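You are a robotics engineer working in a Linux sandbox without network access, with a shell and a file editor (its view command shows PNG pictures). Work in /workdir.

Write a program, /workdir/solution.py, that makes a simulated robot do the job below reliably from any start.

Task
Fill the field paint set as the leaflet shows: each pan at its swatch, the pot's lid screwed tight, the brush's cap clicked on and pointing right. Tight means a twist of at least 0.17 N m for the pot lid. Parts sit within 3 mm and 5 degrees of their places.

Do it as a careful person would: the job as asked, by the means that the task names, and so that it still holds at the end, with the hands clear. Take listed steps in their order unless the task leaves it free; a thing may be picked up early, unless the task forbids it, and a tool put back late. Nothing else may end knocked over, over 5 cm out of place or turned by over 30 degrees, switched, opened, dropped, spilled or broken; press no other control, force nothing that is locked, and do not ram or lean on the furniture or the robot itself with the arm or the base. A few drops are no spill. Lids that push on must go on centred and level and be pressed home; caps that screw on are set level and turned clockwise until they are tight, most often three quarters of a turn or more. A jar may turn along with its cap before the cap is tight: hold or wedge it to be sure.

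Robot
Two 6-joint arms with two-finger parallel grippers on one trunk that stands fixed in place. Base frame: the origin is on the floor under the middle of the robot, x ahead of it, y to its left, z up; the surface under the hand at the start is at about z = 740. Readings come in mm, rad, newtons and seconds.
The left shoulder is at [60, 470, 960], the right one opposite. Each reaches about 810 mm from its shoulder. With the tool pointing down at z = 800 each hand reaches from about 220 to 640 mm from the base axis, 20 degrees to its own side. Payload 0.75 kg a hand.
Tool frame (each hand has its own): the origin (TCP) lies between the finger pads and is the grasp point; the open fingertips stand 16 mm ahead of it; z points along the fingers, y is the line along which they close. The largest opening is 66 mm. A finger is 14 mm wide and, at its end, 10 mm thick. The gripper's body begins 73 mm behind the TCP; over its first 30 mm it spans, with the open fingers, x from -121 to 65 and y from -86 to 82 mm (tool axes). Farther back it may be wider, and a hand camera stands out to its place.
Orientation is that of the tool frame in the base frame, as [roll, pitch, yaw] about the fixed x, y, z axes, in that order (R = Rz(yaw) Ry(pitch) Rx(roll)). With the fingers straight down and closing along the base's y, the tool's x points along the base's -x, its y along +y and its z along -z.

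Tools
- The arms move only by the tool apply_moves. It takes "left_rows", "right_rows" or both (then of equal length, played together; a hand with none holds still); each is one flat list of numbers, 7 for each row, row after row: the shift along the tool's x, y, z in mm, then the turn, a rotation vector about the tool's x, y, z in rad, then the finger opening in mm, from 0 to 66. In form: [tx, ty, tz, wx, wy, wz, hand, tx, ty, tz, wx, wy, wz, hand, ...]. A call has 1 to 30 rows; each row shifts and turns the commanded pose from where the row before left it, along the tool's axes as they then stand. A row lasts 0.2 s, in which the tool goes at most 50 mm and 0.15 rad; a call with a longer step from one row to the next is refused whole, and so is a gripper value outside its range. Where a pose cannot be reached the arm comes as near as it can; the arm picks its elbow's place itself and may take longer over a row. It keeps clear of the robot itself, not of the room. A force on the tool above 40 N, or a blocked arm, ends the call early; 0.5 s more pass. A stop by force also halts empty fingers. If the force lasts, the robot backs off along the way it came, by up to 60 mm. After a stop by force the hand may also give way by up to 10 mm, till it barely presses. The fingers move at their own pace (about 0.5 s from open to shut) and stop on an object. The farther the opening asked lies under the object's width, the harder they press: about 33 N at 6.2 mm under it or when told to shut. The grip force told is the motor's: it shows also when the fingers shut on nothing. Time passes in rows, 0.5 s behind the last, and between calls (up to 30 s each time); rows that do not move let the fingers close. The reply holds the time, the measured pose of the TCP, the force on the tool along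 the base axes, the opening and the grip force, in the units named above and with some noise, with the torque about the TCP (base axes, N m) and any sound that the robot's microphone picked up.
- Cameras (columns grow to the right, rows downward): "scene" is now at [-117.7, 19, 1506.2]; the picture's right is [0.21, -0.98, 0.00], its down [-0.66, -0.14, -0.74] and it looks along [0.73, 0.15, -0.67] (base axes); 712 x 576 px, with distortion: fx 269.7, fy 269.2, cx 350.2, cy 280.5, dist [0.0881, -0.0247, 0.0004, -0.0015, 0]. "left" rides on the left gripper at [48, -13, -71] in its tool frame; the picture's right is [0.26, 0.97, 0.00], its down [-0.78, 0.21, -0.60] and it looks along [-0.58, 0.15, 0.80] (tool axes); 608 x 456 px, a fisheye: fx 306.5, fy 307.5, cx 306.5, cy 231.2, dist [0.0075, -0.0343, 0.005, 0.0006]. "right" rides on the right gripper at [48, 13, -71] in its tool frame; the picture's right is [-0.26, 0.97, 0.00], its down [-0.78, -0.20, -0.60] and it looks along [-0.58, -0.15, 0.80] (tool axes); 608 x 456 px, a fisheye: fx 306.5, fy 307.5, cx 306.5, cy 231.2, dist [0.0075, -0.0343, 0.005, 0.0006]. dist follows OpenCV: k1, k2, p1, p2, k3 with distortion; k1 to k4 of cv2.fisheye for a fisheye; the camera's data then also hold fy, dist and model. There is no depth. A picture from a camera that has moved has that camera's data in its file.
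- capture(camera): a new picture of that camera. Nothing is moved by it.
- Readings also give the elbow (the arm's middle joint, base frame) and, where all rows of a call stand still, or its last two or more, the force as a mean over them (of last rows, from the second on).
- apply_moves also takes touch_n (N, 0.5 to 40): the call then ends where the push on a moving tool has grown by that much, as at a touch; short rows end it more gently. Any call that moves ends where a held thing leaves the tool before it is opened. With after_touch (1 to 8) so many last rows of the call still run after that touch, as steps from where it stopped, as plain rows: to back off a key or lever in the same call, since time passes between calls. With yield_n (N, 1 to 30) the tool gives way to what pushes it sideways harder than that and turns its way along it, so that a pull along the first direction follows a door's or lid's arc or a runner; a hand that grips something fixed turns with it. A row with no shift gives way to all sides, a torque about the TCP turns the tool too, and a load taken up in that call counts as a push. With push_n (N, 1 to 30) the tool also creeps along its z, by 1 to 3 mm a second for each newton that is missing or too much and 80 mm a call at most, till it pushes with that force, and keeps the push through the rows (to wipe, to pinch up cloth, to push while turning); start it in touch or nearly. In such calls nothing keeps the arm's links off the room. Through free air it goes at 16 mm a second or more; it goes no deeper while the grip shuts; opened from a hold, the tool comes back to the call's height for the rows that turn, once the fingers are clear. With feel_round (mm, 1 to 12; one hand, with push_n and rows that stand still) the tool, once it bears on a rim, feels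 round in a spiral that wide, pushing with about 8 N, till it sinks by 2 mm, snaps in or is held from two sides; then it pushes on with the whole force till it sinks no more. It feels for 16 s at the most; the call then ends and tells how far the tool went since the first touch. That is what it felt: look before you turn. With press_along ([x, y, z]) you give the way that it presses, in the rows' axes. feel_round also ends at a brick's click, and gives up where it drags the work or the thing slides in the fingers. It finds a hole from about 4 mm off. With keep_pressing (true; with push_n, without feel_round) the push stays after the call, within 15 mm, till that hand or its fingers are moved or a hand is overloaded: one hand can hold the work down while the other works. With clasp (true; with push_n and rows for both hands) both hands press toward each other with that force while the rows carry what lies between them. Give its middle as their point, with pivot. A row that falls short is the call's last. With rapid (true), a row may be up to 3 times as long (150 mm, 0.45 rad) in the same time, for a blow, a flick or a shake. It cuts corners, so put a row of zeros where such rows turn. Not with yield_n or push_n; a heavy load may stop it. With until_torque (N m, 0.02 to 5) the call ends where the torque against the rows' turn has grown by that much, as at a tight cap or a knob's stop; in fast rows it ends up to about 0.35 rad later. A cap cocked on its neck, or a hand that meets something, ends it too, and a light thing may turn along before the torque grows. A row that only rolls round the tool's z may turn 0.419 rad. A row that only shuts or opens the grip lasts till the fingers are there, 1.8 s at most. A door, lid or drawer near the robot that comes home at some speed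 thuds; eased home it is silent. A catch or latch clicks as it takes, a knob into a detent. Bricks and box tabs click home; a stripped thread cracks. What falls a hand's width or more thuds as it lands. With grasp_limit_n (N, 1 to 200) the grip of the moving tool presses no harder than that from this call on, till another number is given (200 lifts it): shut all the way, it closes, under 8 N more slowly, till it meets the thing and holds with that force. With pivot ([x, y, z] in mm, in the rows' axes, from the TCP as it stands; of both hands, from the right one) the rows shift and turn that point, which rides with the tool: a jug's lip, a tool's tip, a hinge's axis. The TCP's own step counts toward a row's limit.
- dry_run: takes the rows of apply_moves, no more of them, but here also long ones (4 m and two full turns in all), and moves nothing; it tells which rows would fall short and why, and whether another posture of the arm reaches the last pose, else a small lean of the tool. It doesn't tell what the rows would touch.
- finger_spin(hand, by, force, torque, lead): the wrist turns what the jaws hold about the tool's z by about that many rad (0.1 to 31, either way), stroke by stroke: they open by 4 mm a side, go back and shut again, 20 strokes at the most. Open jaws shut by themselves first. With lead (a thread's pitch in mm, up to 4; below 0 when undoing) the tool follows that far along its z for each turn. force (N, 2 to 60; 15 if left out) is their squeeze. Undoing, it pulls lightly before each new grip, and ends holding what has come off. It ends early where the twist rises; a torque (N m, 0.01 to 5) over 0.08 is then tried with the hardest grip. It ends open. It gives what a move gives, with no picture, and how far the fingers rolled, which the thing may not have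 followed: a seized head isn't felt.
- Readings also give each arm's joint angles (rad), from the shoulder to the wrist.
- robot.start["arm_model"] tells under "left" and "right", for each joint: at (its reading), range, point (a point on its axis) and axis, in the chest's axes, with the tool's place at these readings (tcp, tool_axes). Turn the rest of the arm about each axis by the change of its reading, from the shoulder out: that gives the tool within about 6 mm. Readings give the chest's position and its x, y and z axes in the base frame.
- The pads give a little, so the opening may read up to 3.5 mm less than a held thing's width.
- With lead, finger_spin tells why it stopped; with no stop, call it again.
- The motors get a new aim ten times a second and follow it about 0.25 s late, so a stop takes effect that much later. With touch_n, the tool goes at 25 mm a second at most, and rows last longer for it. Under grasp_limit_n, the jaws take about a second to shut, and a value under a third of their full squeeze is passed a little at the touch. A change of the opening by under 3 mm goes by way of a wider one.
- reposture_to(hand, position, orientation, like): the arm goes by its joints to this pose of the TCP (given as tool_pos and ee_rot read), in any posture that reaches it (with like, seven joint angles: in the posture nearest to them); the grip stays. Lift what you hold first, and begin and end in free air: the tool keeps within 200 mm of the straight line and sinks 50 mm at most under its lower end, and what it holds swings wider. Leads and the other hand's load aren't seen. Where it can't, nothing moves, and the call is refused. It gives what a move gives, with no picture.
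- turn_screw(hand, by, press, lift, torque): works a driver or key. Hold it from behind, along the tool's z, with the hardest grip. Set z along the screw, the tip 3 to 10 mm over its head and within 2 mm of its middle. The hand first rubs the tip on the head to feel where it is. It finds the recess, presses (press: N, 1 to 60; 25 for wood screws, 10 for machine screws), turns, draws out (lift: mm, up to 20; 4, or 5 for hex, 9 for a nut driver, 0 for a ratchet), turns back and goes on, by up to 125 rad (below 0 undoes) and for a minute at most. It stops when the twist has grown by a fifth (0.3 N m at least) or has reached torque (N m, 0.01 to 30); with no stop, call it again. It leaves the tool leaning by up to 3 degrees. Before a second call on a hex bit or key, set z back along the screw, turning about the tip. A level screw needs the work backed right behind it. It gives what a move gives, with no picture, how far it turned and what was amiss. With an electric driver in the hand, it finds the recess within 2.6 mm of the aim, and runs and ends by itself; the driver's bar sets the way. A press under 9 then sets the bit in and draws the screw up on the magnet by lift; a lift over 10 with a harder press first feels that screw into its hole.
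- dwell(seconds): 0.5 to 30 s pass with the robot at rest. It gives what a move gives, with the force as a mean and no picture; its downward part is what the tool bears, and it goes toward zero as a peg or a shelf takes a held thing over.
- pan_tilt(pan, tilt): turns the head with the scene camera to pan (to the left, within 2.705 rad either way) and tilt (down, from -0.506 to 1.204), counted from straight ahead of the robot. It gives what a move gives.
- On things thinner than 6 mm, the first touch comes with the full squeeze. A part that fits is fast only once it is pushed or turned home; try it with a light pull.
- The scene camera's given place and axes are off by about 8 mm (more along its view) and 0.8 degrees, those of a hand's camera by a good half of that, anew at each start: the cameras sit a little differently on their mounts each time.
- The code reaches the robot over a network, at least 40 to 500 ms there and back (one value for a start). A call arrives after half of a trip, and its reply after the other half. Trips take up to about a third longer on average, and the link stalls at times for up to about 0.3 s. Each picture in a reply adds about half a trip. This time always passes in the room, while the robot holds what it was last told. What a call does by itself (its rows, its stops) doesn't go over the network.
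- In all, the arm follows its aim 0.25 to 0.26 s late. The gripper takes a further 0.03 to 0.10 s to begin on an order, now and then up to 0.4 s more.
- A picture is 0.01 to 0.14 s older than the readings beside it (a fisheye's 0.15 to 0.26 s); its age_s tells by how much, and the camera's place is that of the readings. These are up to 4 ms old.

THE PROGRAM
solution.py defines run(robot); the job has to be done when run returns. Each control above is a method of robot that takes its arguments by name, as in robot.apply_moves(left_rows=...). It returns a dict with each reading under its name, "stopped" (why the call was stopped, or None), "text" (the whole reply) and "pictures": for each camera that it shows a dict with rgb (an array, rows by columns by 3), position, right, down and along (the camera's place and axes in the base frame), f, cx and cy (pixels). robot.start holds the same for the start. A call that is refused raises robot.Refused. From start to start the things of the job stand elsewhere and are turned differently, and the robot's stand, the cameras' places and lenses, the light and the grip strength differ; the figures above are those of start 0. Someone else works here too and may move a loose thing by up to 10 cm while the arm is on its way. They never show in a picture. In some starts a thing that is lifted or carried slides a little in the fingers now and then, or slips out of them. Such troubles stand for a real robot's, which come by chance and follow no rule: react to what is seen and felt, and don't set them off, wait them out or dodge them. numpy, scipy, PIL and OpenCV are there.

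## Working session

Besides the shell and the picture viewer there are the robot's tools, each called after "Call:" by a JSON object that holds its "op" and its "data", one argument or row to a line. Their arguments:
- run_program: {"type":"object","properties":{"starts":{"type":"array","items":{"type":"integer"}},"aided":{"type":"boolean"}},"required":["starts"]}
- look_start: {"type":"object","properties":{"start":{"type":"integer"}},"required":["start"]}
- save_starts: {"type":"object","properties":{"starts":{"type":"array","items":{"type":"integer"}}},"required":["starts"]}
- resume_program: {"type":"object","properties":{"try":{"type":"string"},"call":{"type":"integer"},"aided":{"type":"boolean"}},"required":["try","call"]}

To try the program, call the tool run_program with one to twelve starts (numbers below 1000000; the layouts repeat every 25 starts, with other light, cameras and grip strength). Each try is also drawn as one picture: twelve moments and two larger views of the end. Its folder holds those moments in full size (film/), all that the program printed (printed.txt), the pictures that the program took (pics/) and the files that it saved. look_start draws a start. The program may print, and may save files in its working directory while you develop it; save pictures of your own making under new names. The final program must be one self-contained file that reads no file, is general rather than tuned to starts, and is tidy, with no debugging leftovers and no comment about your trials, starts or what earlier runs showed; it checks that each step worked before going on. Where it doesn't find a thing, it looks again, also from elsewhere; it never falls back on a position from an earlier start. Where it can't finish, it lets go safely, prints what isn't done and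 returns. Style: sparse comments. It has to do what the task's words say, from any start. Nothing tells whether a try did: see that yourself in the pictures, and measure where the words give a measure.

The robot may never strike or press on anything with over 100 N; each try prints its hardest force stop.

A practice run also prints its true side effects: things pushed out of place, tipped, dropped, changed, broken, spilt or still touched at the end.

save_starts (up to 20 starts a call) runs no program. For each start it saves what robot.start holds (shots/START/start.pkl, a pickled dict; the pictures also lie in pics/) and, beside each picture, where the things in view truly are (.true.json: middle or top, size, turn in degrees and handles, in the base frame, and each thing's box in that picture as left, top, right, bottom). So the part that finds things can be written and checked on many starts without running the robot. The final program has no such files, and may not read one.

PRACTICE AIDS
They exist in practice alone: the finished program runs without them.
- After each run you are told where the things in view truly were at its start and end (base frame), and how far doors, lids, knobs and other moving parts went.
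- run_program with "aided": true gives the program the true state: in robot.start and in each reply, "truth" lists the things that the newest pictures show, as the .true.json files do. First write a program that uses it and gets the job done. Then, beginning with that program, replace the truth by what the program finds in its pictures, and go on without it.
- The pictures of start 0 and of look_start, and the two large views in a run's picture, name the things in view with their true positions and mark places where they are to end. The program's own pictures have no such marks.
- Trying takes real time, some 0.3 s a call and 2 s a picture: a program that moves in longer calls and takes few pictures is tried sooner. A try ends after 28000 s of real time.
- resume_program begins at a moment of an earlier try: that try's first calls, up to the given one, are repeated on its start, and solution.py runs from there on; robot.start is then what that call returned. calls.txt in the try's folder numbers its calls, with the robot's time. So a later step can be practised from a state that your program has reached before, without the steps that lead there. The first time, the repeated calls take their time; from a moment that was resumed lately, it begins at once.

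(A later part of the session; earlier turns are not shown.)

```bash
cd /workdir/dev && cat src/d_base.py src/e_things.py
```

```text
# ---------------------------------------------------------------- the paint set's base

# Hues of the swatches from left to right; the base's x runs to the right, its z starts at its top.
HUES = {'yellow': 55, 'orange': 31, 'red': 2, 'pink': 328, 'purple': 268,
        'blue': 225, 'teal': 177, 'green': 108, 'brown': 18}
SWATCHES = np.array([((i - 4) * 23.0, 68.2, 0) for i in range(9)])
GROOVE_Y, GROOVE_END, GROOVE_WIDTH = -71.0, -18.0, 13.3
BASE_SIZE = np.array([226.0, 170.0, 18.0])
HOLLOWS = {f'{name} pan': (x, 34.0, 19.8, 30.8) for name, x in zip(HUES, SWATCHES[:, 0])}
HOLLOWS.update({'mixing plate': (-58.0, -28.0, 86.2, 49.3), 'eraser': (17.0, -28.0, 25.2, 37.2), 'pot': (76.0, -28.0, 43.2, 43.2)})
DEPTH = 5.0
STRIP_EDGES = rectangle(0, 68.2, 0, 212, 24, DARKER, step=4)
OUTER_EDGES = rectangle(0, 0, 0, *BASE_SIZE[:2], BRIGHTER, step=5)
HOLLOW_EDGES = np.vstack([ring(x, y, 0, w / 2, BRIGHTER, 36) if name == 'pot' else rectangle(x, y, 0, w, l, BRIGHTER, step=4)
                          for name, (x, y, w, l) in HOLLOWS.items()]
                         + [rectangle(47.5, GROOVE_Y, 0, 131, GROOVE_WIDTH, BRIGHTER, step=5)])
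HOLLOW_EDGES = HOLLOW_EDGES[HOLLOW_EDGES[:, 0] < 112]


def on_base(base, pose):
    return (np.abs(carry(inv(base), pose[:3, 3])[:2]) < BASE_SIZE[:2] / 2).all()


def base_edges(eye):
    facing = (np.cross(OUTER_EDGES[:, 3:6], UP) * (eye - OUTER_EDGES[:, :3])).sum(1) > 0
    return np.vstack([STRIP_EDGES, HOLLOW_EDGES, OUTER_EDGES[~facing]])


def paint_masks(image):
    """For each paint, the pixels that may be of its colour."""
    hue, saturation, value = cv2.split(cv2.cvtColor(image / 255, cv2.COLOR_RGB2HSV))
    off = {name: np.abs(wrap(hue - centre, 360)) for name, centre in HUES.items()}
    bright = value / np.percentile(value, 75)
    masks = {name: (off[name] < 22) & (saturation > 0.3) & (bright > 0.25) for name in HUES}
    masks['yellow'] = (off['yellow'] < 11) & (saturation > 0.5) & (bright > 0.6)
    masks['orange'] = (off['orange'] < 14) & (saturation > 0.6) & (bright > 0.75)
    masks['red'] = (off['red'] < 10) & (saturation > 0.6) & (bright > 0.55)
    masks['pink'] &= np.abs(wrap(hue - 322, 360)) < 24
    masks['brown'] = (off['brown'] < 13) & (saturation > 0.5) & (bright < 0.8) & (bright > 0.15)
    return masks


def blobs(mask, least):
    count, labels, stats, centres = cv2.connectedComponentsWithStats(mask.astype(np.uint8), connectivity=4)
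    return ((centres[i], labels == i) for i in range(1, count) if stats[i, 4] >= least)


def swatch_rows(view):
    """Colours that stand in a row as the swatches do: the base's rough pose, their order and pixels."""
    marks = [(i, centre) for i, name in enumerate(list(HUES)[:8]) for centre, _ in blobs(view.paints[name] & (view.free > 0), 14)]
    if len(marks) < 3:
        return []
    order, pixels = np.array([mark[0] for mark in marks]), np.array([mark[1] for mark in marks])
    places = view.on_level(pixels, BASE_Z)[:, :2]
    rows, best = [], []
    for a, b in zip(*np.nonzero(order[None] > order[:, None] + 1)):
        step = (places[b] - places[a]) / (order[b] - order[a])
        if 18 < norm(step) < 29:
            miss = norm(places - places[a] - np.outer(order - order[a], step), axis=1)
            pose = flat(*(places[a] + (4 - order[a]) * step), BASE_Z, np.arctan2(step[1], step[0])) @ frame(-SWATCHES[4])
            rows.append((np.maximum(0, 5 - miss).sum(), miss < 4, pose))
    for _, member, pose in sorted(rows, key=lambda row: -row[0]):
        if member.sum() >= 3 and all(apart(pose, other[0]) > 20 for other in best):
            best.append((pose, order[member], pixels[member]))
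    return best[:2]


def hidden(view, pose, filling, margin):
    return view.without([carry(pose @ thing.seat, thing.solid) for thing in filling], margin)


def base_from_swatches(view, rough, order, pixels, filling):
    """Fits the swatches, then the edges ever farther from them."""
    def misses(x):
        moved = rough @ frame(x[:3], turn(x[3:]))
        return np.r_[(view.project(carry(moved, SWATCHES[order])) - pixels).ravel(), x[:3] / 20, x[3:] / 0.03]

    x = least_squares(misses, np.zeros(6), loss='soft_l1').x
    pose = prior = rough @ frame(x[:3], turn(x[3:]))
    spread = (10, 10, 10, 0.04, 0.04, 0.05)
    free = hidden(view, pose, filling, 4)
    pose = Fit(view, lambda eye: STRIP_EDGES, prior, spread, (8, 5), free).pose
    for radius in (45, 60, 80, 110, 150):
        def nearby(eye):
            edges = base_edges(eye)
            return edges[norm(edges[:, None, :3] - SWATCHES[order], axis=2).min(1) < radius]
        pose = Fit(view, nearby, prior, spread, (5, 3), free, pose).pose
    return pose


def swatches_agree(view, pose, free):
    pixels = view.project(carry(pose, SWATCHES[:8]))
    seen = sample(free, pixels, cv2.INTER_NEAREST) > 0
    hue = cv2.cvtColor(sample(view.image, pixels)[None] / 255, cv2.COLOR_RGB2HSV)[0, :, 0]
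    right = np.abs(wrap(hue - list(HUES.values())[:8], 360)) < 25
    return right[seen].sum() >= 0.6 * seen.sum()


def filled_edges(view, pose, filling):
    """The base's edges that the things in it leave in view, and the marks on those things."""
    parts = [(base_edges(carry(inv(pose), view.eye)), filling)]
    parts += [(thing.marks + np.r_[thing.seat[:3, 3], np.zeros(6)], [other for other in filling if other.size[2] > 20])
              for thing in filling if len(thing.marks)]
    return np.vstack([edges[sample(hidden(view, pose, things, 2), view.project(carry(pose, edges[:, :3])), cv2.INTER_NEAREST) > 0]
                      for edges, things in parts])


def fit_base(view, guess, filling, span):
    """The pose of the base, with these things in it, within span of a guess, or None."""
    edges = filled_edges(view, guess, filling)
    if len(edges) < 60:
        return None
    steps = np.linspace(-span, span, 13)
    moves = grid_of(x=steps, y=steps, yaw=steps[::2] / 200)
    move = moves[sweep(view, edges, guess, moves).argmax()]
    start = guess @ frame(move[:3], turn(move[3:]))
    edges = filled_edges(view, start, filling)
    if len(edges) < 60:
        return None
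    fit = Fit(view, lambda eye: edges, start, (10, 10, 1, 0.004, 0.004, 0.05), (4, 4, 3, 2, 2))
    view.last_base = fit  #dev
    if fit.support > 60 and fit.share > 0.6 and swatches_agree(view, fit.pose, hidden(view, fit.pose, filling, 2)):
        return fit
    return None


def find_base(view, guess=None, filling=()):
    fit = None if guess is None else fit_base(view, guess, filling, 6.0)
    if fit is None or fit.share < 0.75:
        fits = [fit_base(view, base_from_swatches(view, *row, filling), filling, 1.0) for row in swatch_rows(view)]
        fit = max(filter(None, fits + [fit]), key=lambda f: f.support, default=None)
    return fit


def calibrate(arms, sightings):
    """Sets joint offsets and camera turns so that the base is seen level, at its height and at rest."""
    owner = np.array([arms.index(arm) for arm, _, _ in sightings])
    joints, seen = (np.array([sighting[i] for sighting in sightings]) for i in (1, 2))
    turned = [rotvec(arm.mount @ inv(arm.stated_mount)) for arm in arms]

    def misses(x):
        poses = np.empty_like(seen)
        for i, (arm, part) in enumerate(zip(arms, x.reshape(2, 9))):
            if (owner == i).any():
                mount = frame(rotation=turn(part[6:] - turned[i])) @ arm.mount
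                poses[owner == i] = arm.chain.pose(joints[owner == i] + part[:6]) @ mount @ seen[owner == i]
        yaws = np.arctan2(poses[:, 1, 0], poses[:, 0, 0])
        prior = x.reshape(2, 9) / (0.015, 0.05, 0.05, 0.05, 0.05, 0.05, 0.007, 0.007, 0.007)
        return np.r_[poses[:, :2, 2].ravel() / 0.004, (poses[:, 2, 3] - BASE_Z) / 0.7,
                     np.diff(poses[:, :2, 3], axis=0).ravel(), wrap(np.diff(yaws)) / 0.005, prior.ravel()]

    x = np.ravel([np.r_[arm.offset, spin] for arm, spin in zip(arms, turned)])
    for loss in ('soft_l1', 'cauchy'):
        x = least_squares(misses, x, loss=loss, f_scale=2.0, x_scale=0.01, max_nfev=15).x
    say('residual', np.abs(misses(x)).max())  #dev
    for arm, part, spin in zip(arms, x.reshape(2, 9), turned):
        arm.offset, arm.mount = part[:6], frame(rotation=turn(part[6:] - spin)) @ arm.mount


# ---------------------------------------------------------------- the loose things

PIXEL = 1.5
SKEWS = (-26 * DEG, -13 * DEG, 13 * DEG, 26 * DEG)
WAYS = np.array([(-1.0, 1), (-1, -1), (1, 1), (1, -1)])


def level_picture(view, z):
    """The picture as a plan at height z: its logarithm, where it is free, and each pixel's place."""
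    spans = [np.arange(max(low, at - 240), min(high, at + 240), PIXEL) for (low, high), at in zip(FIELD, view.eye)]
    places = np.stack(np.meshgrid(*spans, [z]), -1)[:, :, 0]
    if min(places.shape[:2]) < 80:
        return None
    pixels = view.project(places)
    free = view.covers(places) & (sample(view.free, pixels, cv2.INTER_NEAREST) > 0)
    return (np.log(sample(view.image, pixels) + 8), free, places) if free.sum() > 1000 else None


def ridges(plan):
    return np.minimum(cv2.morphologyEx(plan[..., 2], cv2.MORPH_TOPHAT, np.ones((5, 5))), 0.2)


def colours_at(view, pose, **spans):
    """Hue, saturation and value of the picture on a grid of a thing's points."""
    colours = sample(view.image, view.project(carry(pose, grid_of(**spans)[:, :3])))
    return cv2.cvtColor(colours[None] / 255, cv2.COLOR_RGB2HSV)[0].T


def oblongs(view, mask, size):
    """Level poses for the mask's blobs that are about as large as the top of a box."""
    for _, blob in blobs(mask & (view.free > 0), 25):
        border = max(cv2.findContours(blob.astype(np.uint8), cv2.RETR_EXTERNAL, cv2.CHAIN_APPROX_NONE)[0], key=len)
        points = view.on_level(border[:, 0], MAT_Z + size[2])[:, :2].astype(np.float32)
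        centre, sides, angle = cv2.minAreaRect(points)
        shares = np.sort(sides) / size[:2]
        if 0.6 < shares.min() and shares.max() < 1.27 and cv2.contourArea(points) > 0.65 * np.prod(sides):
            yield flat(*centre, MAT_Z + size[2] / 2, (angle + 90 * (sides[0] > sides[1])) * DEG)


class Thing:
    """A part of the set, with its looks, the ways to hold it and its place in the base.

    period is the turn about z that leaves it the same, or 0 if any does; bite is how far above
    its bottom the fingertips end; headings are those from which the jaws can take it.
    """
    period = likeness = np.pi
    faint, clarity, flat_top, bite, rise, let_go = 4.0, 0.7, True, 8.5, 3.3, 6.0
    floors, tilts = (MAT_Z, TABLE_Z, BASE_Z - DEPTH, BASE_Z), [(0, 0)]
    headings, leans = np.arange(4) * np.pi / 2, np.array([-16, -8, 0, 8, 16, 24, 31, 38, 45]) * DEG
    skews, marks, plays = (), (), [(0, 0, 0)]

    def __init__(self):
        self.pose = self.held = self.last_seen = None
        self.placed, self.fast, self.seen_from, self.turned = False, False, np.inf, np.eye(4)
        if self.name in HOLLOWS:
            self.seat = flat(*HOLLOWS[self.name][:2], self.size[2] / 2 - DEPTH)
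            self.room = np.array(HOLLOWS[self.name][2:])

    @property
    def solid(self):
        return corners(self.size)

    @cached_property
    def hull(self):
        """Points all over its bounding box."""
        spans = zip('xyz', self.solid.min(0), self.solid.max(0))
        return grid_of(**{axis: np.linspace(low, high, 2 + int((high - low) / 20)) for axis, low, high in spans})[:, :3]

    @property
    def box(self):
        low, high = self.solid.min(0), self.solid.max(0)
        return self.pose @ frame((low + high) / 2), high - low, not self.period

    @property
    def turns(self):
        return np.array([flat(0, 0, 0, yaw) for yaw in np.arange(0, 6.2, self.period or np.pi / 8)])

    def grips(self):
        """Hand poses in the thing's frame; those askew are for what lies far off."""
        angles = list(product(self.headings, self.leans))
        angles += [(heading + skew, lean) for heading, skew, lean in product(self.headings, self.skews, self.leans[-3:])]
        return np.array([flat(0, 0, 0, heading) @ self.grip(lean) for heading, lean in angles])

    def grip(self, lean):
        return frame((3 * np.tan(lean), 0, self.bite - self.size[2] / 2 + 4 * abs(np.sin(lean))), pointing(0, lean))

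    def widths(self, grips):
        return np.where(np.abs(grips[..., 0, 1]) > 0.7, *self.size[:2])

    def spans(self, grips):
        return self.widths(grips) + 25 * self.skew(grips)

    def skew(self, grips):
        return np.abs(grips[..., :2, 1]).min(-1) * bool(self.skews)

    def squared(self, held):
        """Its pose in the hand once the jaws have centred it and turned it to face them."""
        if not self.period:
            held = held @ flat(0, 0, 0, np.arctan2(-held[1, 0], held[1, 1]))
        jaw = held[1, :3]
        face = np.sign(jaw) * (np.abs(jaw) == np.abs(jaw).max())
        return frame(held[:3, 3] * (1, 0, 1), held[:3, :3] @ turn(np.cross(face, jaw)))

    def update(self, pose, view):
        """Takes a new pose, turned as much like the old one as the thing's shape allows."""
        if self.pose is not None:
            back = yaw_of(inv(pose) @ self.pose)
            pose = pose @ flat(0, 0, 0, back - wrap(back, self.likeness) if self.period else back)
        self.pose, self.last_seen, self.seen_from = pose, pose[:3, 3], norm(view.eye - pose[:3, 3])

    def lose(self):
        self.pose, self.held, self.placed, self.fast, self.seen_from = None, None, False, False, np.inf

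    def corner(self, way):
        return np.r_[(way if self.period else unit(way)) * self.size[:2] / 2, -self.size[2] / 2]

    def tipped(self, way, inset, depth):
        """Its pose in the base, tipped so that a bottom corner leads into the hollow, inset from the walls."""
        lead = self.corner(way)[:2] * 2 / self.size[:2]
        slope = lead * self.rise / self.size[:2]
        rotation = turn((-slope[1], slope[0], 0))
        place = np.r_[self.seat[:2, 3] + lead * (self.room / 2 - inset), -depth]
        return frame(place - rotation @ self.corner(way), rotation)

    def ways(self, scene):
        return WAYS

    def arrival(self, way):
        return self.tipped(way, 0.5, 3.5)

    def fits_in(self, off):
        """Whether a pose, counted from its place, is near enough."""
        return norm(off[:3, 3]) < 2 and tilt_of(off) < 3.5 * DEG

    def fit_in_hand(self, view, held):
        """Its fit at a pose in the hand, or nearby if it has plainly slid between the pads."""
        best = still = self.fit(view, view.hand @ held, (0.15, 0.15, 0.15, 0.004, 0.004, 0.004), (9, 6, 4, 3, 2, 2))
        jaw = np.abs(held[1, :3])
        for slide in ((0, 0, 0), (4, 0, 0), (-4, 0, 0), (0, 0, 4), (0, 0, -4), (4, 0, 6), (-4, 0, 6)):
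            if best.share > 0.82:
                break
            fit = self.fit(view, view.hand @ shifted(held, slide), np.r_[2 - 1.5 * jaw, 0.02 + 0.06 * jaw], (10, 7, 4, 3, 2, 2))
            best = max(best, fit, key=lambda f: f.quality + 0.12 * (f is still))
        return best

    def meets(self, scene):
        """The things that the hand may come close to as this one goes in."""
        return [self]

    def awkwardness(self, grips):
        return (np.maximum(0, slant(grips) - 0.35) / 0.12) ** 2 + (self.skew(grips) / 0.07) ** 2

    def fit(self, view, guess, spread, reaches):
        paint_in_hand = isinstance(self, Pan) and self.held is not None
        return Fit(view, self.edges, guess, spread, reaches, view.lit if paint_in_hand else None, faint=self.faint)

    def looks_right(self, view, pose):
        return True

    def guesses(self, view, base):
        """Where a plan of the picture is most like the thing's pattern."""
        level = level_picture(view, MAT_Z + self.size[2] - 2)
        if level is None:
            return
        plan, free, places = level
        feature = self.feature(plan).astype(np.float32)
        weight = cv2.blur(free.astype(np.float32), (41, 41)) + 1e-6
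        feature = cv2.GaussianBlur(np.where(free, feature, cv2.blur(feature * free, (41, 41)) / weight), (0, 0), 1)
        half = int(norm(self.size[:2]) / 2 / PIXEL) + 7
        x, y = np.meshgrid(*[np.arange(-half, half + 1) * PIXEL] * 2)
        yaws = np.arange(0, np.pi if self.period else 0.01, 5 / self.size.max())
        patterns = [self.pattern(x * np.cos(yaw) + y * np.sin(yaw), y * np.cos(yaw) - x * np.sin(yaw)) for yaw in yaws]
        scores = np.array([cv2.filter2D(feature, -1, pattern.astype(np.float32)) for pattern in patterns])
        best = scores.max(0) * free
        least = 0.5 * best.max()
        for _ in range(4):
            row, column = np.unravel_index(best.argmax(), best.shape)
            guess = flat(*places[row, column, :2], MAT_Z + self.size[2] / 2, yaws[scores[:, row, column].argmax()])
            if best[row, column] > least and self.looks_right(view, guess):
                yield from [guess, guess @ flat(0, 0, 0, np.pi)][:1 + (self.period > np.pi)]
            cv2.circle(best, (int(column), int(row)), 12, 0, -1)

    def settle(self, view, guess, base, likely):
        """The best fit near a guess: level, preferably on the floor nearest a likely height, or else aslant."""
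        top = np.array([0, 0, self.size[2] / 2 * self.flat_top])
        pixel = view.project(carry(guess, top))

        def resting(floor, tilt=(0, 0)):
            rotation = turn(UP * yaw_of(guess)) @ turn((*tilt, 0))
            return frame(view.on_level(pixel, floor + self.size[2] / 2 + top[2]) - rotation @ top, rotation)

        floors = [floor for floor in self.floors if (floor > MAT_Z + 10) == on_base(base, resting(floor))] or [MAT_Z]
        floors.sort(key=lambda floor: abs(floor - likely))
        fits = [self.fit(view, resting(floor), (5, 5, 1.2, 0.008, 0.008, 0.15), (7, 5, 3, 2, 2)) for floor in floors]
        vague = (norm(view.eye - guess[:3, 3]) / 450) ** 2
        level = max(fits, key=lambda fit: fit.quality + vague * (fit is fits[0]))
        if not 0.25 < level.quality < 0.85:
            return level
        fits = [self.fit(view, resting(np.mean(floors[:2]) + 2, tilt), (5, 5, 4, 0.1, 0.1, 0.15), (8, 5, 4, 3, 2, 2))
                for tilt in self.tilts]
        return max([level] + fits, key=lambda fit: fit.quality + max(0.12, vague) * (fit is level))

    def accepts(self, view, fit):
        place = fit.pose[:3, 3]
        return (fit.share > 0.72 and fit.share * fit.seen > 0.62 and TABLE_Z - 5 < place[2] < BASE_Z + 50
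                and view.covers(place) and self.looks_right(view, fit.pose))

    def find(self, view, base):
        """The fit of the thing wherever this picture shows it, or None."""
        fits = [self.settle(view, guess, base, self.floors[0]) for guess in self.guesses(view, base)]
        return max((fit for fit in fits if self.accepts(view, fit)), key=lambda fit: fit.quality * fit.seen, default=None)


def contrast(inside, around):
    """A pattern that sums to the difference between two regions."""
    around = around & ~inside
    return inside / inside.sum() - around / around.sum()


class Pan(Thing):
    size = np.array([19.0, 30.0, 13.0])
    faint, clarity, skews = 12.0, 0.87, SKEWS

    def __init__(self, colour):
        self.name, self.colour = f'{colour} pan', colour
        lack = 1.1 - cv2.cvtColor(np.float32([[(HUES[colour], 0.85, 0.85)]]), cv2.COLOR_HSV2RGB)[0, 0]
        self.marks = rectangle(0, 0, 6.5, 17.05, 28.05, lack / lack.sum(), step=1.5)
        super().__init__()

    def ways(self, scene):
        """Toward a filled neighbour, so that the raised side hangs over an empty slot."""
        after = scene.pans[scene.pans.index(self) + 1:][:1]
        return WAYS[2:] if after and after[0].placed else WAYS[:2]

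    def awkwardness(self, grips):
        return super().awkwardness(grips) + 4 * (self.widths(grips) < 25)

    def edges(self, eye):
        return self.marks

    def guesses(self, view, base):
        for guess in oblongs(view, view.paints[self.colour], self.size):
            below = view.on_level(view.project(carry(guess, (0, 0, 6.5))), BASE_Z)
            if norm(carry(base, SWATCHES) - below, axis=1).min() > 7:
                yield guess


class Eraser(Thing):
    name, size, skews = 'eraser', np.array([24.0, 35.8, 14.0]), SKEWS
    tilts = [(0.42, 0), (-0.42, 0), (0, 0.42), (0, -0.42)]

    def edges(self, eye):
        top = rectangle(0, 0, 6.1, *(self.size[:2] - 0.2), DARKER, step=2, trim=2.5)
        near = (np.cross(top[:, 3:6], UP) * unit(eye - top[:, :3])).sum(1) > 0.08
        return np.vstack([outline(corners(self.size - 4), eye, 2), top[near]])

    def guesses(self, view, base):
        """Grey patches that are smooth within an edge."""
        smooth = np.log(cv2.GaussianBlur(view.image, (0, 0), 1.0) + 8)
        slope = norm([cv2.Sobel(smooth, -1, *order, scale=1 / 8) for order in ((1, 0), (0, 1))], axis=(0, 3))
        grey, found = np.ptp(smooth, axis=-1) < 0.4, []
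        for limit in (0.012, 0.018, 0.027, 0.04, 0.06):
            for guess in oblongs(view, grey & (slope < limit), self.size):
                if view.covers(guess[:3, 3]) and all(apart(guess, other) > 3 for other in found):
                    found.append(guess)
        return found

    def looks_right(self, view, pose):
        _, saturation, value = colours_at(view, pose, x=(-6, 0, 6), y=(-11, -4, 4, 11), z=[7])
        colours = [np.log(sample(view.image, view.project(carry(pose, ring(0, 0, 7, radius)[:, :3]))) + 8) for radius in (7, 30)]
        blueness = [np.median(colour[:, 2] - colour[:, 1]) for colour in colours]
        return np.median(saturation) < 0.33 and value.std() < 0.07 * value.mean() and blueness[0] > blueness[1] + 0.025


class Plate(Thing):
    name, size = 'mixing plate', np.array([85.0, 48.0, 14.0])
    tilts = [(0.15, 0), (-0.15, 0), (0, 0.15), (0, -0.15)]
    headings, skews, rise = (0, np.pi), SKEWS[1:3], 4.0
    marks = np.vstack([rectangle(0, 0, 7, 79.1, 42.3, BRIGHTER, trim=5)]
                      + [line((x + 1.4 * side, -21 * side, 3.9), (x + 1.4 * side, 21 * side, 3.9), DARKER, trim=3)
                         for x in (-14, 14) for side in (1, -1)])
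    shell = (corners((76.5, 39.5, 0))[::2, None] + drum((5.7, 3), (-5.7, 2.1))[::3]).reshape(-1, 3)
    feature = staticmethod(ridges)

    def edges(self, eye):
        return np.vstack([self.marks, outline(self.shell, eye, 1.3, step=3)])

    @staticmethod
    def pattern(x, y):
        whole = (abs(x) < 44) & (abs(y) < 25.5)
        return contrast(whole & ((abs(x) > 38) | (abs(y) > 19.5) | (abs(abs(x) - 14) < 3)), whole)


class Pot(Thing):
    name, size, period = 'pot', np.array([42.0, 42.0, 40.0]), 0
    bite, rise, headings = 22.0, 4.5, np.arange(16) * np.pi / 8
    mouth = ring(0, 0, 20, 16.45, BRIGHTER)
    solid = drum((-20, 21), (8, 21), (20, 18.4))
    shell = drum((-18.6, 19.6), (7.6, 19.6), (18.6, 16.95))
    feature = staticmethod(ridges)

    def edges(self, eye):
        return np.vstack([self.mouth, outline(self.shell, eye, 1.4, step=2.5)])

    @staticmethod
    def pattern(x, y):
        return contrast(abs(np.hypot(x, y) - 17.5) < 2.5, np.hypot(x, y) < 24)


class Lid(Thing):
    name, size, period, faint = 'lid', np.array([44.5, 44.5, 12.0]), 0, 8.0
    bite, clarity, headings = 4.0, 0.55, Pot.headings
    seat, plays = flat(*HOLLOWS['pot'][:2], 31), [(0, 0, z) for z in (0, 2.5, 5)]
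    solid = drum((-6, 22.25), (3.5, 22.25), (6, 19.75))

    def grip(self, lean):
        return super().grip(lean) @ frame(TIP[:3, 3] * (1, 0, 0))

    def ways(self, scene):
        return WAYS[:1]

    def arrival(self, way):
        return raised(self.seat, 5)

    def fits_in(self, off):
        return -2 < off[2, 3] < 7.5 and norm(off[:2, 3]) < 3 and tilt_of(off) < 5 * DEG

    def meets(self, scene):
        return [self, scene.pot]

    def awkwardness(self, grips):
        return (slant(grips) / 0.04) ** 2

    def edges(self, eye):
        return outline(self.solid, eye, 0, BRIGHTER)

    @staticmethod
    def feature(plan):
        return -plan.max(-1)

    @staticmethod
    def pattern(x, y):
        return contrast(np.hypot(x, y) < 21, np.hypot(x, y) < 31)

    def looks_right(self, view, pose):
        _, saturation, value = colours_at(view, pose, x=(-11, 0, 11), y=(-11, 0, 11), z=[6])
        return np.median(saturation) < 0.4 and value.max() < 0.55 * view.brightness and value.std() < 0.03


class Rod(Thing):
    period, flat_top = 2 * np.pi, False
    floors = (MAT_Z + 8, MAT_Z, TABLE_Z, BASE_Z - DEPTH, BASE_Z)
    let_go = 4.0
    turns = np.array([frame(rotation=turn((roll * DEG, 0, 0))) for roll in (0, -8, 8, -16, 16)])

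    def grips(self):
        return np.array([frame((x, 0, 3.5 * abs(np.sin(lean)) - 3), pointing(heading, lean))
                         for x, heading, lean in product(self.holds, (0, np.pi), self.leans)])

    def ways(self, scene):
        return WAYS[:1]

    @staticmethod
    def tube_edges(solid, eye, change):
        """The ends count thrice, as they tell how far off it is."""
        edges = outline(solid, eye, 0, change, step=1.8)
        return np.repeat(edges, 1 + 2 * (np.abs(edges[:, 3]) < 0.7), 0)


class Brush(Rod):
    """Its pose is that of the handle's middle, with x toward the bristles."""
    name, size, likeness = 'brush', np.array([70.0, 12.0, 12.0]), 2 * np.pi
    seat, holds = flat(GROOVE_END + 35, GROOVE_Y, 6 - DEPTH), (0, 8, 16)
    plays = [(x, 0, 0) for x in (0, 2.5, 5)]
    handle = drum((-35, 4.3), (-33.3, 5.9), (34.4, 5.9), (35, 5.3), axis=0)
    head = drum((36, 4), (48, 4), (62, 2.75), (68, 2.75), (81, 0.8), axis=0)
    solid = np.vstack([handle, head])

    def arrival(self, way):
        return shifted(self.seat, (2, 0, 7))

    def fits_in(self, off):
        return -2 < off[0, 3] < 5 and norm(off[1:3, 3]) < 2.2 and tilt_of(off) < 3 * DEG

    def edges(self, eye):
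        head = outline(self.head, eye)
        return np.vstack([self.tube_edges(self.handle, eye, (0.35, 0, -0.65)), head[(head[:, 0] > 42) & (head[:, 0] < 70)]])

    @staticmethod
    def feature(plan):
        return np.clip(plan[..., 2] - plan[..., 0], 0.15, 0.5)

    @staticmethod
    def pattern(x, y):
        return contrast((abs(x) < 35) & (abs(y) < 5.5), (abs(x) < 41) & (abs(y) < 12))

    def looks_right(self, view, pose):
        hue, saturation, _ = colours_at(view, pose, x=range(-30, 31, 5))
        return np.mean((abs(hue - 220) < 35) & (saturation > 0.15)) > 0.8


class Cap(Rod):
    """Its x runs from the mouth to the shut end."""
    name, size = 'cap', np.array([54.0, 12.0, 12.0])
    seat, holds = shifted(Brush.seat, (62, 0, 0)), (0, 20)
    plays = [(x, 0, 0) for x in range(0, 34, 3)]
    solid = drum((-27.05, 5.62), (25, 5.62), (26.4, 4.9), (27.05, 3.4), axis=0)

    def arrival(self, way):
        return shifted(self.seat, (24, 0, 0))

    def fits_in(self, off):
        return -3 < off[0, 3] < 34 and norm(off[1:3, 3]) < 3 and tilt_of(off) < 5 * DEG

    def meets(self, scene):
        return [self, scene.brush]

    def shows_mouth(self, view, end):
        """Whether the end at +1 or -1 along x is darker than the tube, as its opening is."""
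        face = colours_at(view, self.pose, x=[27 * end], y=np.linspace(-2.5, 2.5, 5), z=np.linspace(-1.5, 2.5, 5))[2]
        tube = colours_at(view, self.pose, x=range(-20, 21, 5), y=(-4, -2, 0, 2, 4), z=[4])[2]
        say('mouth', np.median(face) / np.median(tube))  #dev
        return np.median(face) < 0.72 * np.median(tube)

    def awkwardness(self, grips):
        """The camera is to look past the mouth, toward the brush."""
        return super().awkwardness(grips) + 50 * (grips[..., 0, 0] < 0)

    def edges(self, eye):
        return self.tube_edges(self.solid, eye, (-0.3, 0, 0.7))

    @staticmethod
    def feature(plan):
        return np.clip(plan[..., 1] - plan[..., 2], 0.5, 1.0)

    @staticmethod
    def pattern(x, y):
        return contrast((abs(x) < 26) & (abs(y) < 5.5), (abs(x) < 33) & (abs(y) < 12))

    def looks_right(self, view, pose):
        hue, saturation, _ = colours_at(view, pose, x=range(-21, 22, 3))
        return np.mean((abs(hue - 45) < 15) & (saturation > 0.45)) > 0.8
```

```bash
cd /workdir/dev && cat src/f_scene.py
```

```text
# ---------------------------------------------------------------- what stands where, and what is in reach

PLAY = 9.0
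HOVER = 40.0
HOPELESS = 90.0
FINGER_POINTS = np.array([(-5 - 0.35 * back + across * (10 + 0.56 * back), side * (0.08 * back + out * (2 + 0.34 * back)), -back)
                          for back, side, across, out in product((0, 4, 9, 15, 22, 30, 40, 52, 66), (1, -1), (0, 0.5, 1), (0, 1))])
FINGER_SIDES = np.array([(0, side / 2, 0) for _, side, _ in product(range(9), (1, -1), range(6))])
BODY_POINTS = np.vstack([grid_of(x=(-30, 22), y=np.linspace(-86, 86, 7), z=(-86, -120)),
                         grid_of(x=(42, 65), y=(-26, 0, 26), z=(-85, -105)),
                         grid_of(x=(-126, -95, -65), y=(-28, 28), z=(-109, -155))])[:, :3]


def hand_points(hands, openings):
    """Points all over the hand, for each of its poses and openings."""
    jaws = FINGER_POINTS + FINGER_SIDES * np.broadcast_to(openings, len(hands))[:, None, None]
    points = np.concatenate([jaws, np.broadcast_to(BODY_POINTS, (len(hands), *BODY_POINTS.shape))], 1)
    return points @ hands[:, :3, :3].transpose(0, 2, 1) + hands[:, None, :3, 3]


def gaps(points, box):
    """How far points lie outside a box or an upright cylinder."""
    pose, size, is_round = box
    local = np.abs(carry(inv(pose), points))
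    out = local - size / 2
    if is_round:
        out = np.stack([norm(local[..., :2], axis=-1) - size[0] / 2, out[..., 2]], -1)
    return norm(np.maximum(out, 0), axis=-1) + np.minimum(out.max(-1), 0)


class Scene:
    """What is known of the table, and the choice of grips and places that follows from it."""

    def __init__(self, arms):
        self.arms = arms
        self.pans = [Pan(colour) for colour in HUES]
        self.eraser, self.plate, self.pot, self.lid, self.brush, self.cap = Eraser(), Plate(), Pot(), Lid(), Brush(), Cap()
        self.things = self.pans + [self.eraser, self.plate, self.pot, self.lid, self.brush, self.cap]
        self.base = self.mat = None
        self.fixtures = []

    def standing(self, *ignored):
        return [thing for thing in self.things if thing.pose is not None and thing.held is None and thing not in ignored]

    def boxes(self, *ignored):
        base = [] if self.base is None else [(raised(self.base, -9), BASE_SIZE, False)]
        return base + self.fixtures + [thing.box for thing in self.standing(*ignored)]

    def covered(self, thing, pose):
        """Whether a pose for the eraser lies in the plate, whose wells look like it."""
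        return thing is self.eraser and self.plate in self.standing() and gaps(pose[:3, 3], self.plate.box) < 4

    def move_base(self, pose):
        for thing in self.standing():
            if thing.placed:
                thing.pose = pose @ inv(self.base) @ thing.pose
        self.base = pose

    def note_furniture(self):
        """The mat lies at least under what stands level on it, the rods' rests under them, the leaflet behind it all."""
        level = [thing for thing in self.standing(self.plate, self.eraser) if thing.box[0][2, 3] - thing.size[2] / 2 > MAT_Z - 4]
        points = np.vstack([carry(self.base, corners(BASE_SIZE))] + [carry(thing.pose, thing.solid) for thing in level])
        self.mat = cv2.convexHull(points[:, :2].astype(np.float32))
        foot = max([points[:, 0].max()] + [carry(thing.pose, thing.solid)[:, 0].max() - 15 for thing in self.standing()]) + 35
        leaflet = frame((foot, self.base[1, 3], TABLE_Z), turn((0, 12 * DEG, 0))) @ frame((50, 0, 160))
        self.fixtures.append((leaflet, np.array([100, 560, 320]), False))
        for rod, places in ((self.brush, (-26, 26)), (self.cap, (-21, 21))):
            if rod.pose is not None:
                self.fixtures += [(rod.pose @ frame((x, 0, -7)), np.array([6, 23, 14]), False) for x in places]

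    def clearances(self, points, ignored=(), floor=MAT_Z):
        """For each set of points, its distance from each obstacle."""
        return np.stack([points[..., 2].min(-1) - floor] + [gaps(points, box).min(-1) for box in self.boxes(*ignored)], -1)

    def effort(self, arm, hands, openings, ignored=(), floor=MAT_Z):
        """A cost for each of these poses: it grows as the arm nears its limits or the hand nears things."""
        cost = np.full(len(hands), np.inf)
        stretch = np.maximum(arm.chain.stretch(hands), arm.chain.stretch(frame(UP * HOVER) @ hands))
        near = np.flatnonzero(stretch < arm.chain.reach - 10)
        if len(near):
            q = arm.postures(hands[near])
            points = hand_points(hands[near], np.broadcast_to(openings, len(hands))[near])
            clear = self.clearances(points, ignored, floor)
            cost[near] = ((np.maximum(0, stretch[near] - arm.chain.reach + 45) / 15) ** 2 + (q[:, 5] / 2.2) ** 4
                          + (np.maximum(0, 0.7 - q[:, 4]) / 0.2) ** 2 + (slant(hands[near]) / 0.4) ** 2
                          + (10 * np.exp(-clear / 1.8) + 30 * np.maximum(0, -clear)).sum(-1))
        return np.nan_to_num(cost, nan=np.inf, posinf=np.inf)

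    def taking(self, arm, thing, pose, grips):
        floor = min(MAT_Z, carry(pose, thing.solid)[:, 2].min()) - 2
        return self.effort(arm, pose @ grips, thing.spans(grips) + PLAY, [thing], floor) + (thing.skew(grips) / 0.12) ** 2

    def seating(self, arm, thing, grips):
        """For each grip, the least cost of putting the thing in its place, and that place's turn and way."""
        choices = list(product(thing.turns, thing.ways(self)))
        hands = np.array([self.base @ thing.arrival(way) @ spin @ grips for spin, way in choices])
        openings = np.tile(thing.widths(grips) + thing.let_go, len(choices))
        costs = self.effort(arm, hands.reshape(-1, 4, 4), openings, thing.meets(self))
        costs = costs.reshape(len(choices), -1) + thing.awkwardness(grips)
        return costs.min(0), [choices[i] for i in costs.argmin(0)]

    def spare_places(self, thing):
        """Free spots on the mat."""
        low, high = self.mat.min((0, 1)), self.mat.max((0, 1))
        spots = grid_of(x=np.arange(low[0], high[0], 24), y=np.arange(low[1], high[1], 24), z=[MAT_Z + thing.size[2] / 2])[:, :3]
        radius = norm(thing.solid[:, :2], axis=1).max()
        inside = np.array([cv2.pointPolygonTest(self.mat, spot[:2], True) for spot in spots]) > min(radius, 20) - 5
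        free = self.clearances(spots[:, None], [thing], 0).min(-1) > min(radius, 48) + 7
        return spots[inside & free]

    def stopover(self, thing, first, grips, costs, second):
        """The best place for one arm to set a thing down and another to take it from: cost, first grip and place."""
        others = thing.grips()
        seat = self.seating(second, thing, others)[0]
        others, seat = others[np.argsort(seat)[:14]], np.sort(seat)[:14]
        spots = self.spare_places(thing)
        far = sum(np.maximum(0, norm((spots - arm.chain.shoulder)[:, :2], axis=1) - 500) ** 2 for arm in (first, second))
        best = np.inf, None, None
        for spot in spots[np.argsort(far + norm(spots - self.base[:3, 3], axis=1))[:5]]:
            for yaw in np.arange(0, thing.period or 0.1, np.pi / 8):
                rest = flat(*spot, yaw)
                if self.clearances(carry(rest, thing.hull)[None], [thing], 0).min() < 6:
                    continue
                onward = (self.taking(second, thing, rest, others) + seat).min()
                if onward + costs.min() < best[0]:
                    there = self.taking(first, thing, rest, np.vstack(thing.turns[:, None] @ grips)).reshape(-1, len(grips))
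                    cost = there.min(0) + costs
                    if cost.min() + onward < best[0]:
                        best = cost.min() + onward, grips[cost.argmin()], rest @ thing.turns[there[:, cost.argmin()].argmin()]
        return best

    def plan(self, thing):
        """The arm and grip to take a thing with, and where to set it down first if one move will not do."""
        grips = thing.grips()
        take = {arm: self.taking(arm, thing, thing.pose, grips) + arm.detour(raised(thing.pose, HOVER) @ grips) for arm in self.arms}
        seat = {arm: self.seating(arm, thing, grips)[0] for arm in self.arms}
        best = min(((costs.min(), arm, grips[costs.argmin()], None) for arm in self.arms for costs in [take[arm] + seat[arm]]),
                   key=lambda option: option[0])
        for first, second in product(self.arms, repeat=2):
            bother = 7 + 2 * (first is not second)
            if take[first].min() + seat[second].min() + bother < min(best[0], HOPELESS):
                few = np.argsort(take[first])[:14]
                cost, grip, rest = self.stopover(thing, first, grips[few], take[first][few], second)
                if cost + bother < best[0]:
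                    best = cost + bother, first, grip, rest
        if best[0] > HOPELESS:
            raise Trouble(f'no way was found to bring the {thing.name} to its place')
        return best
```

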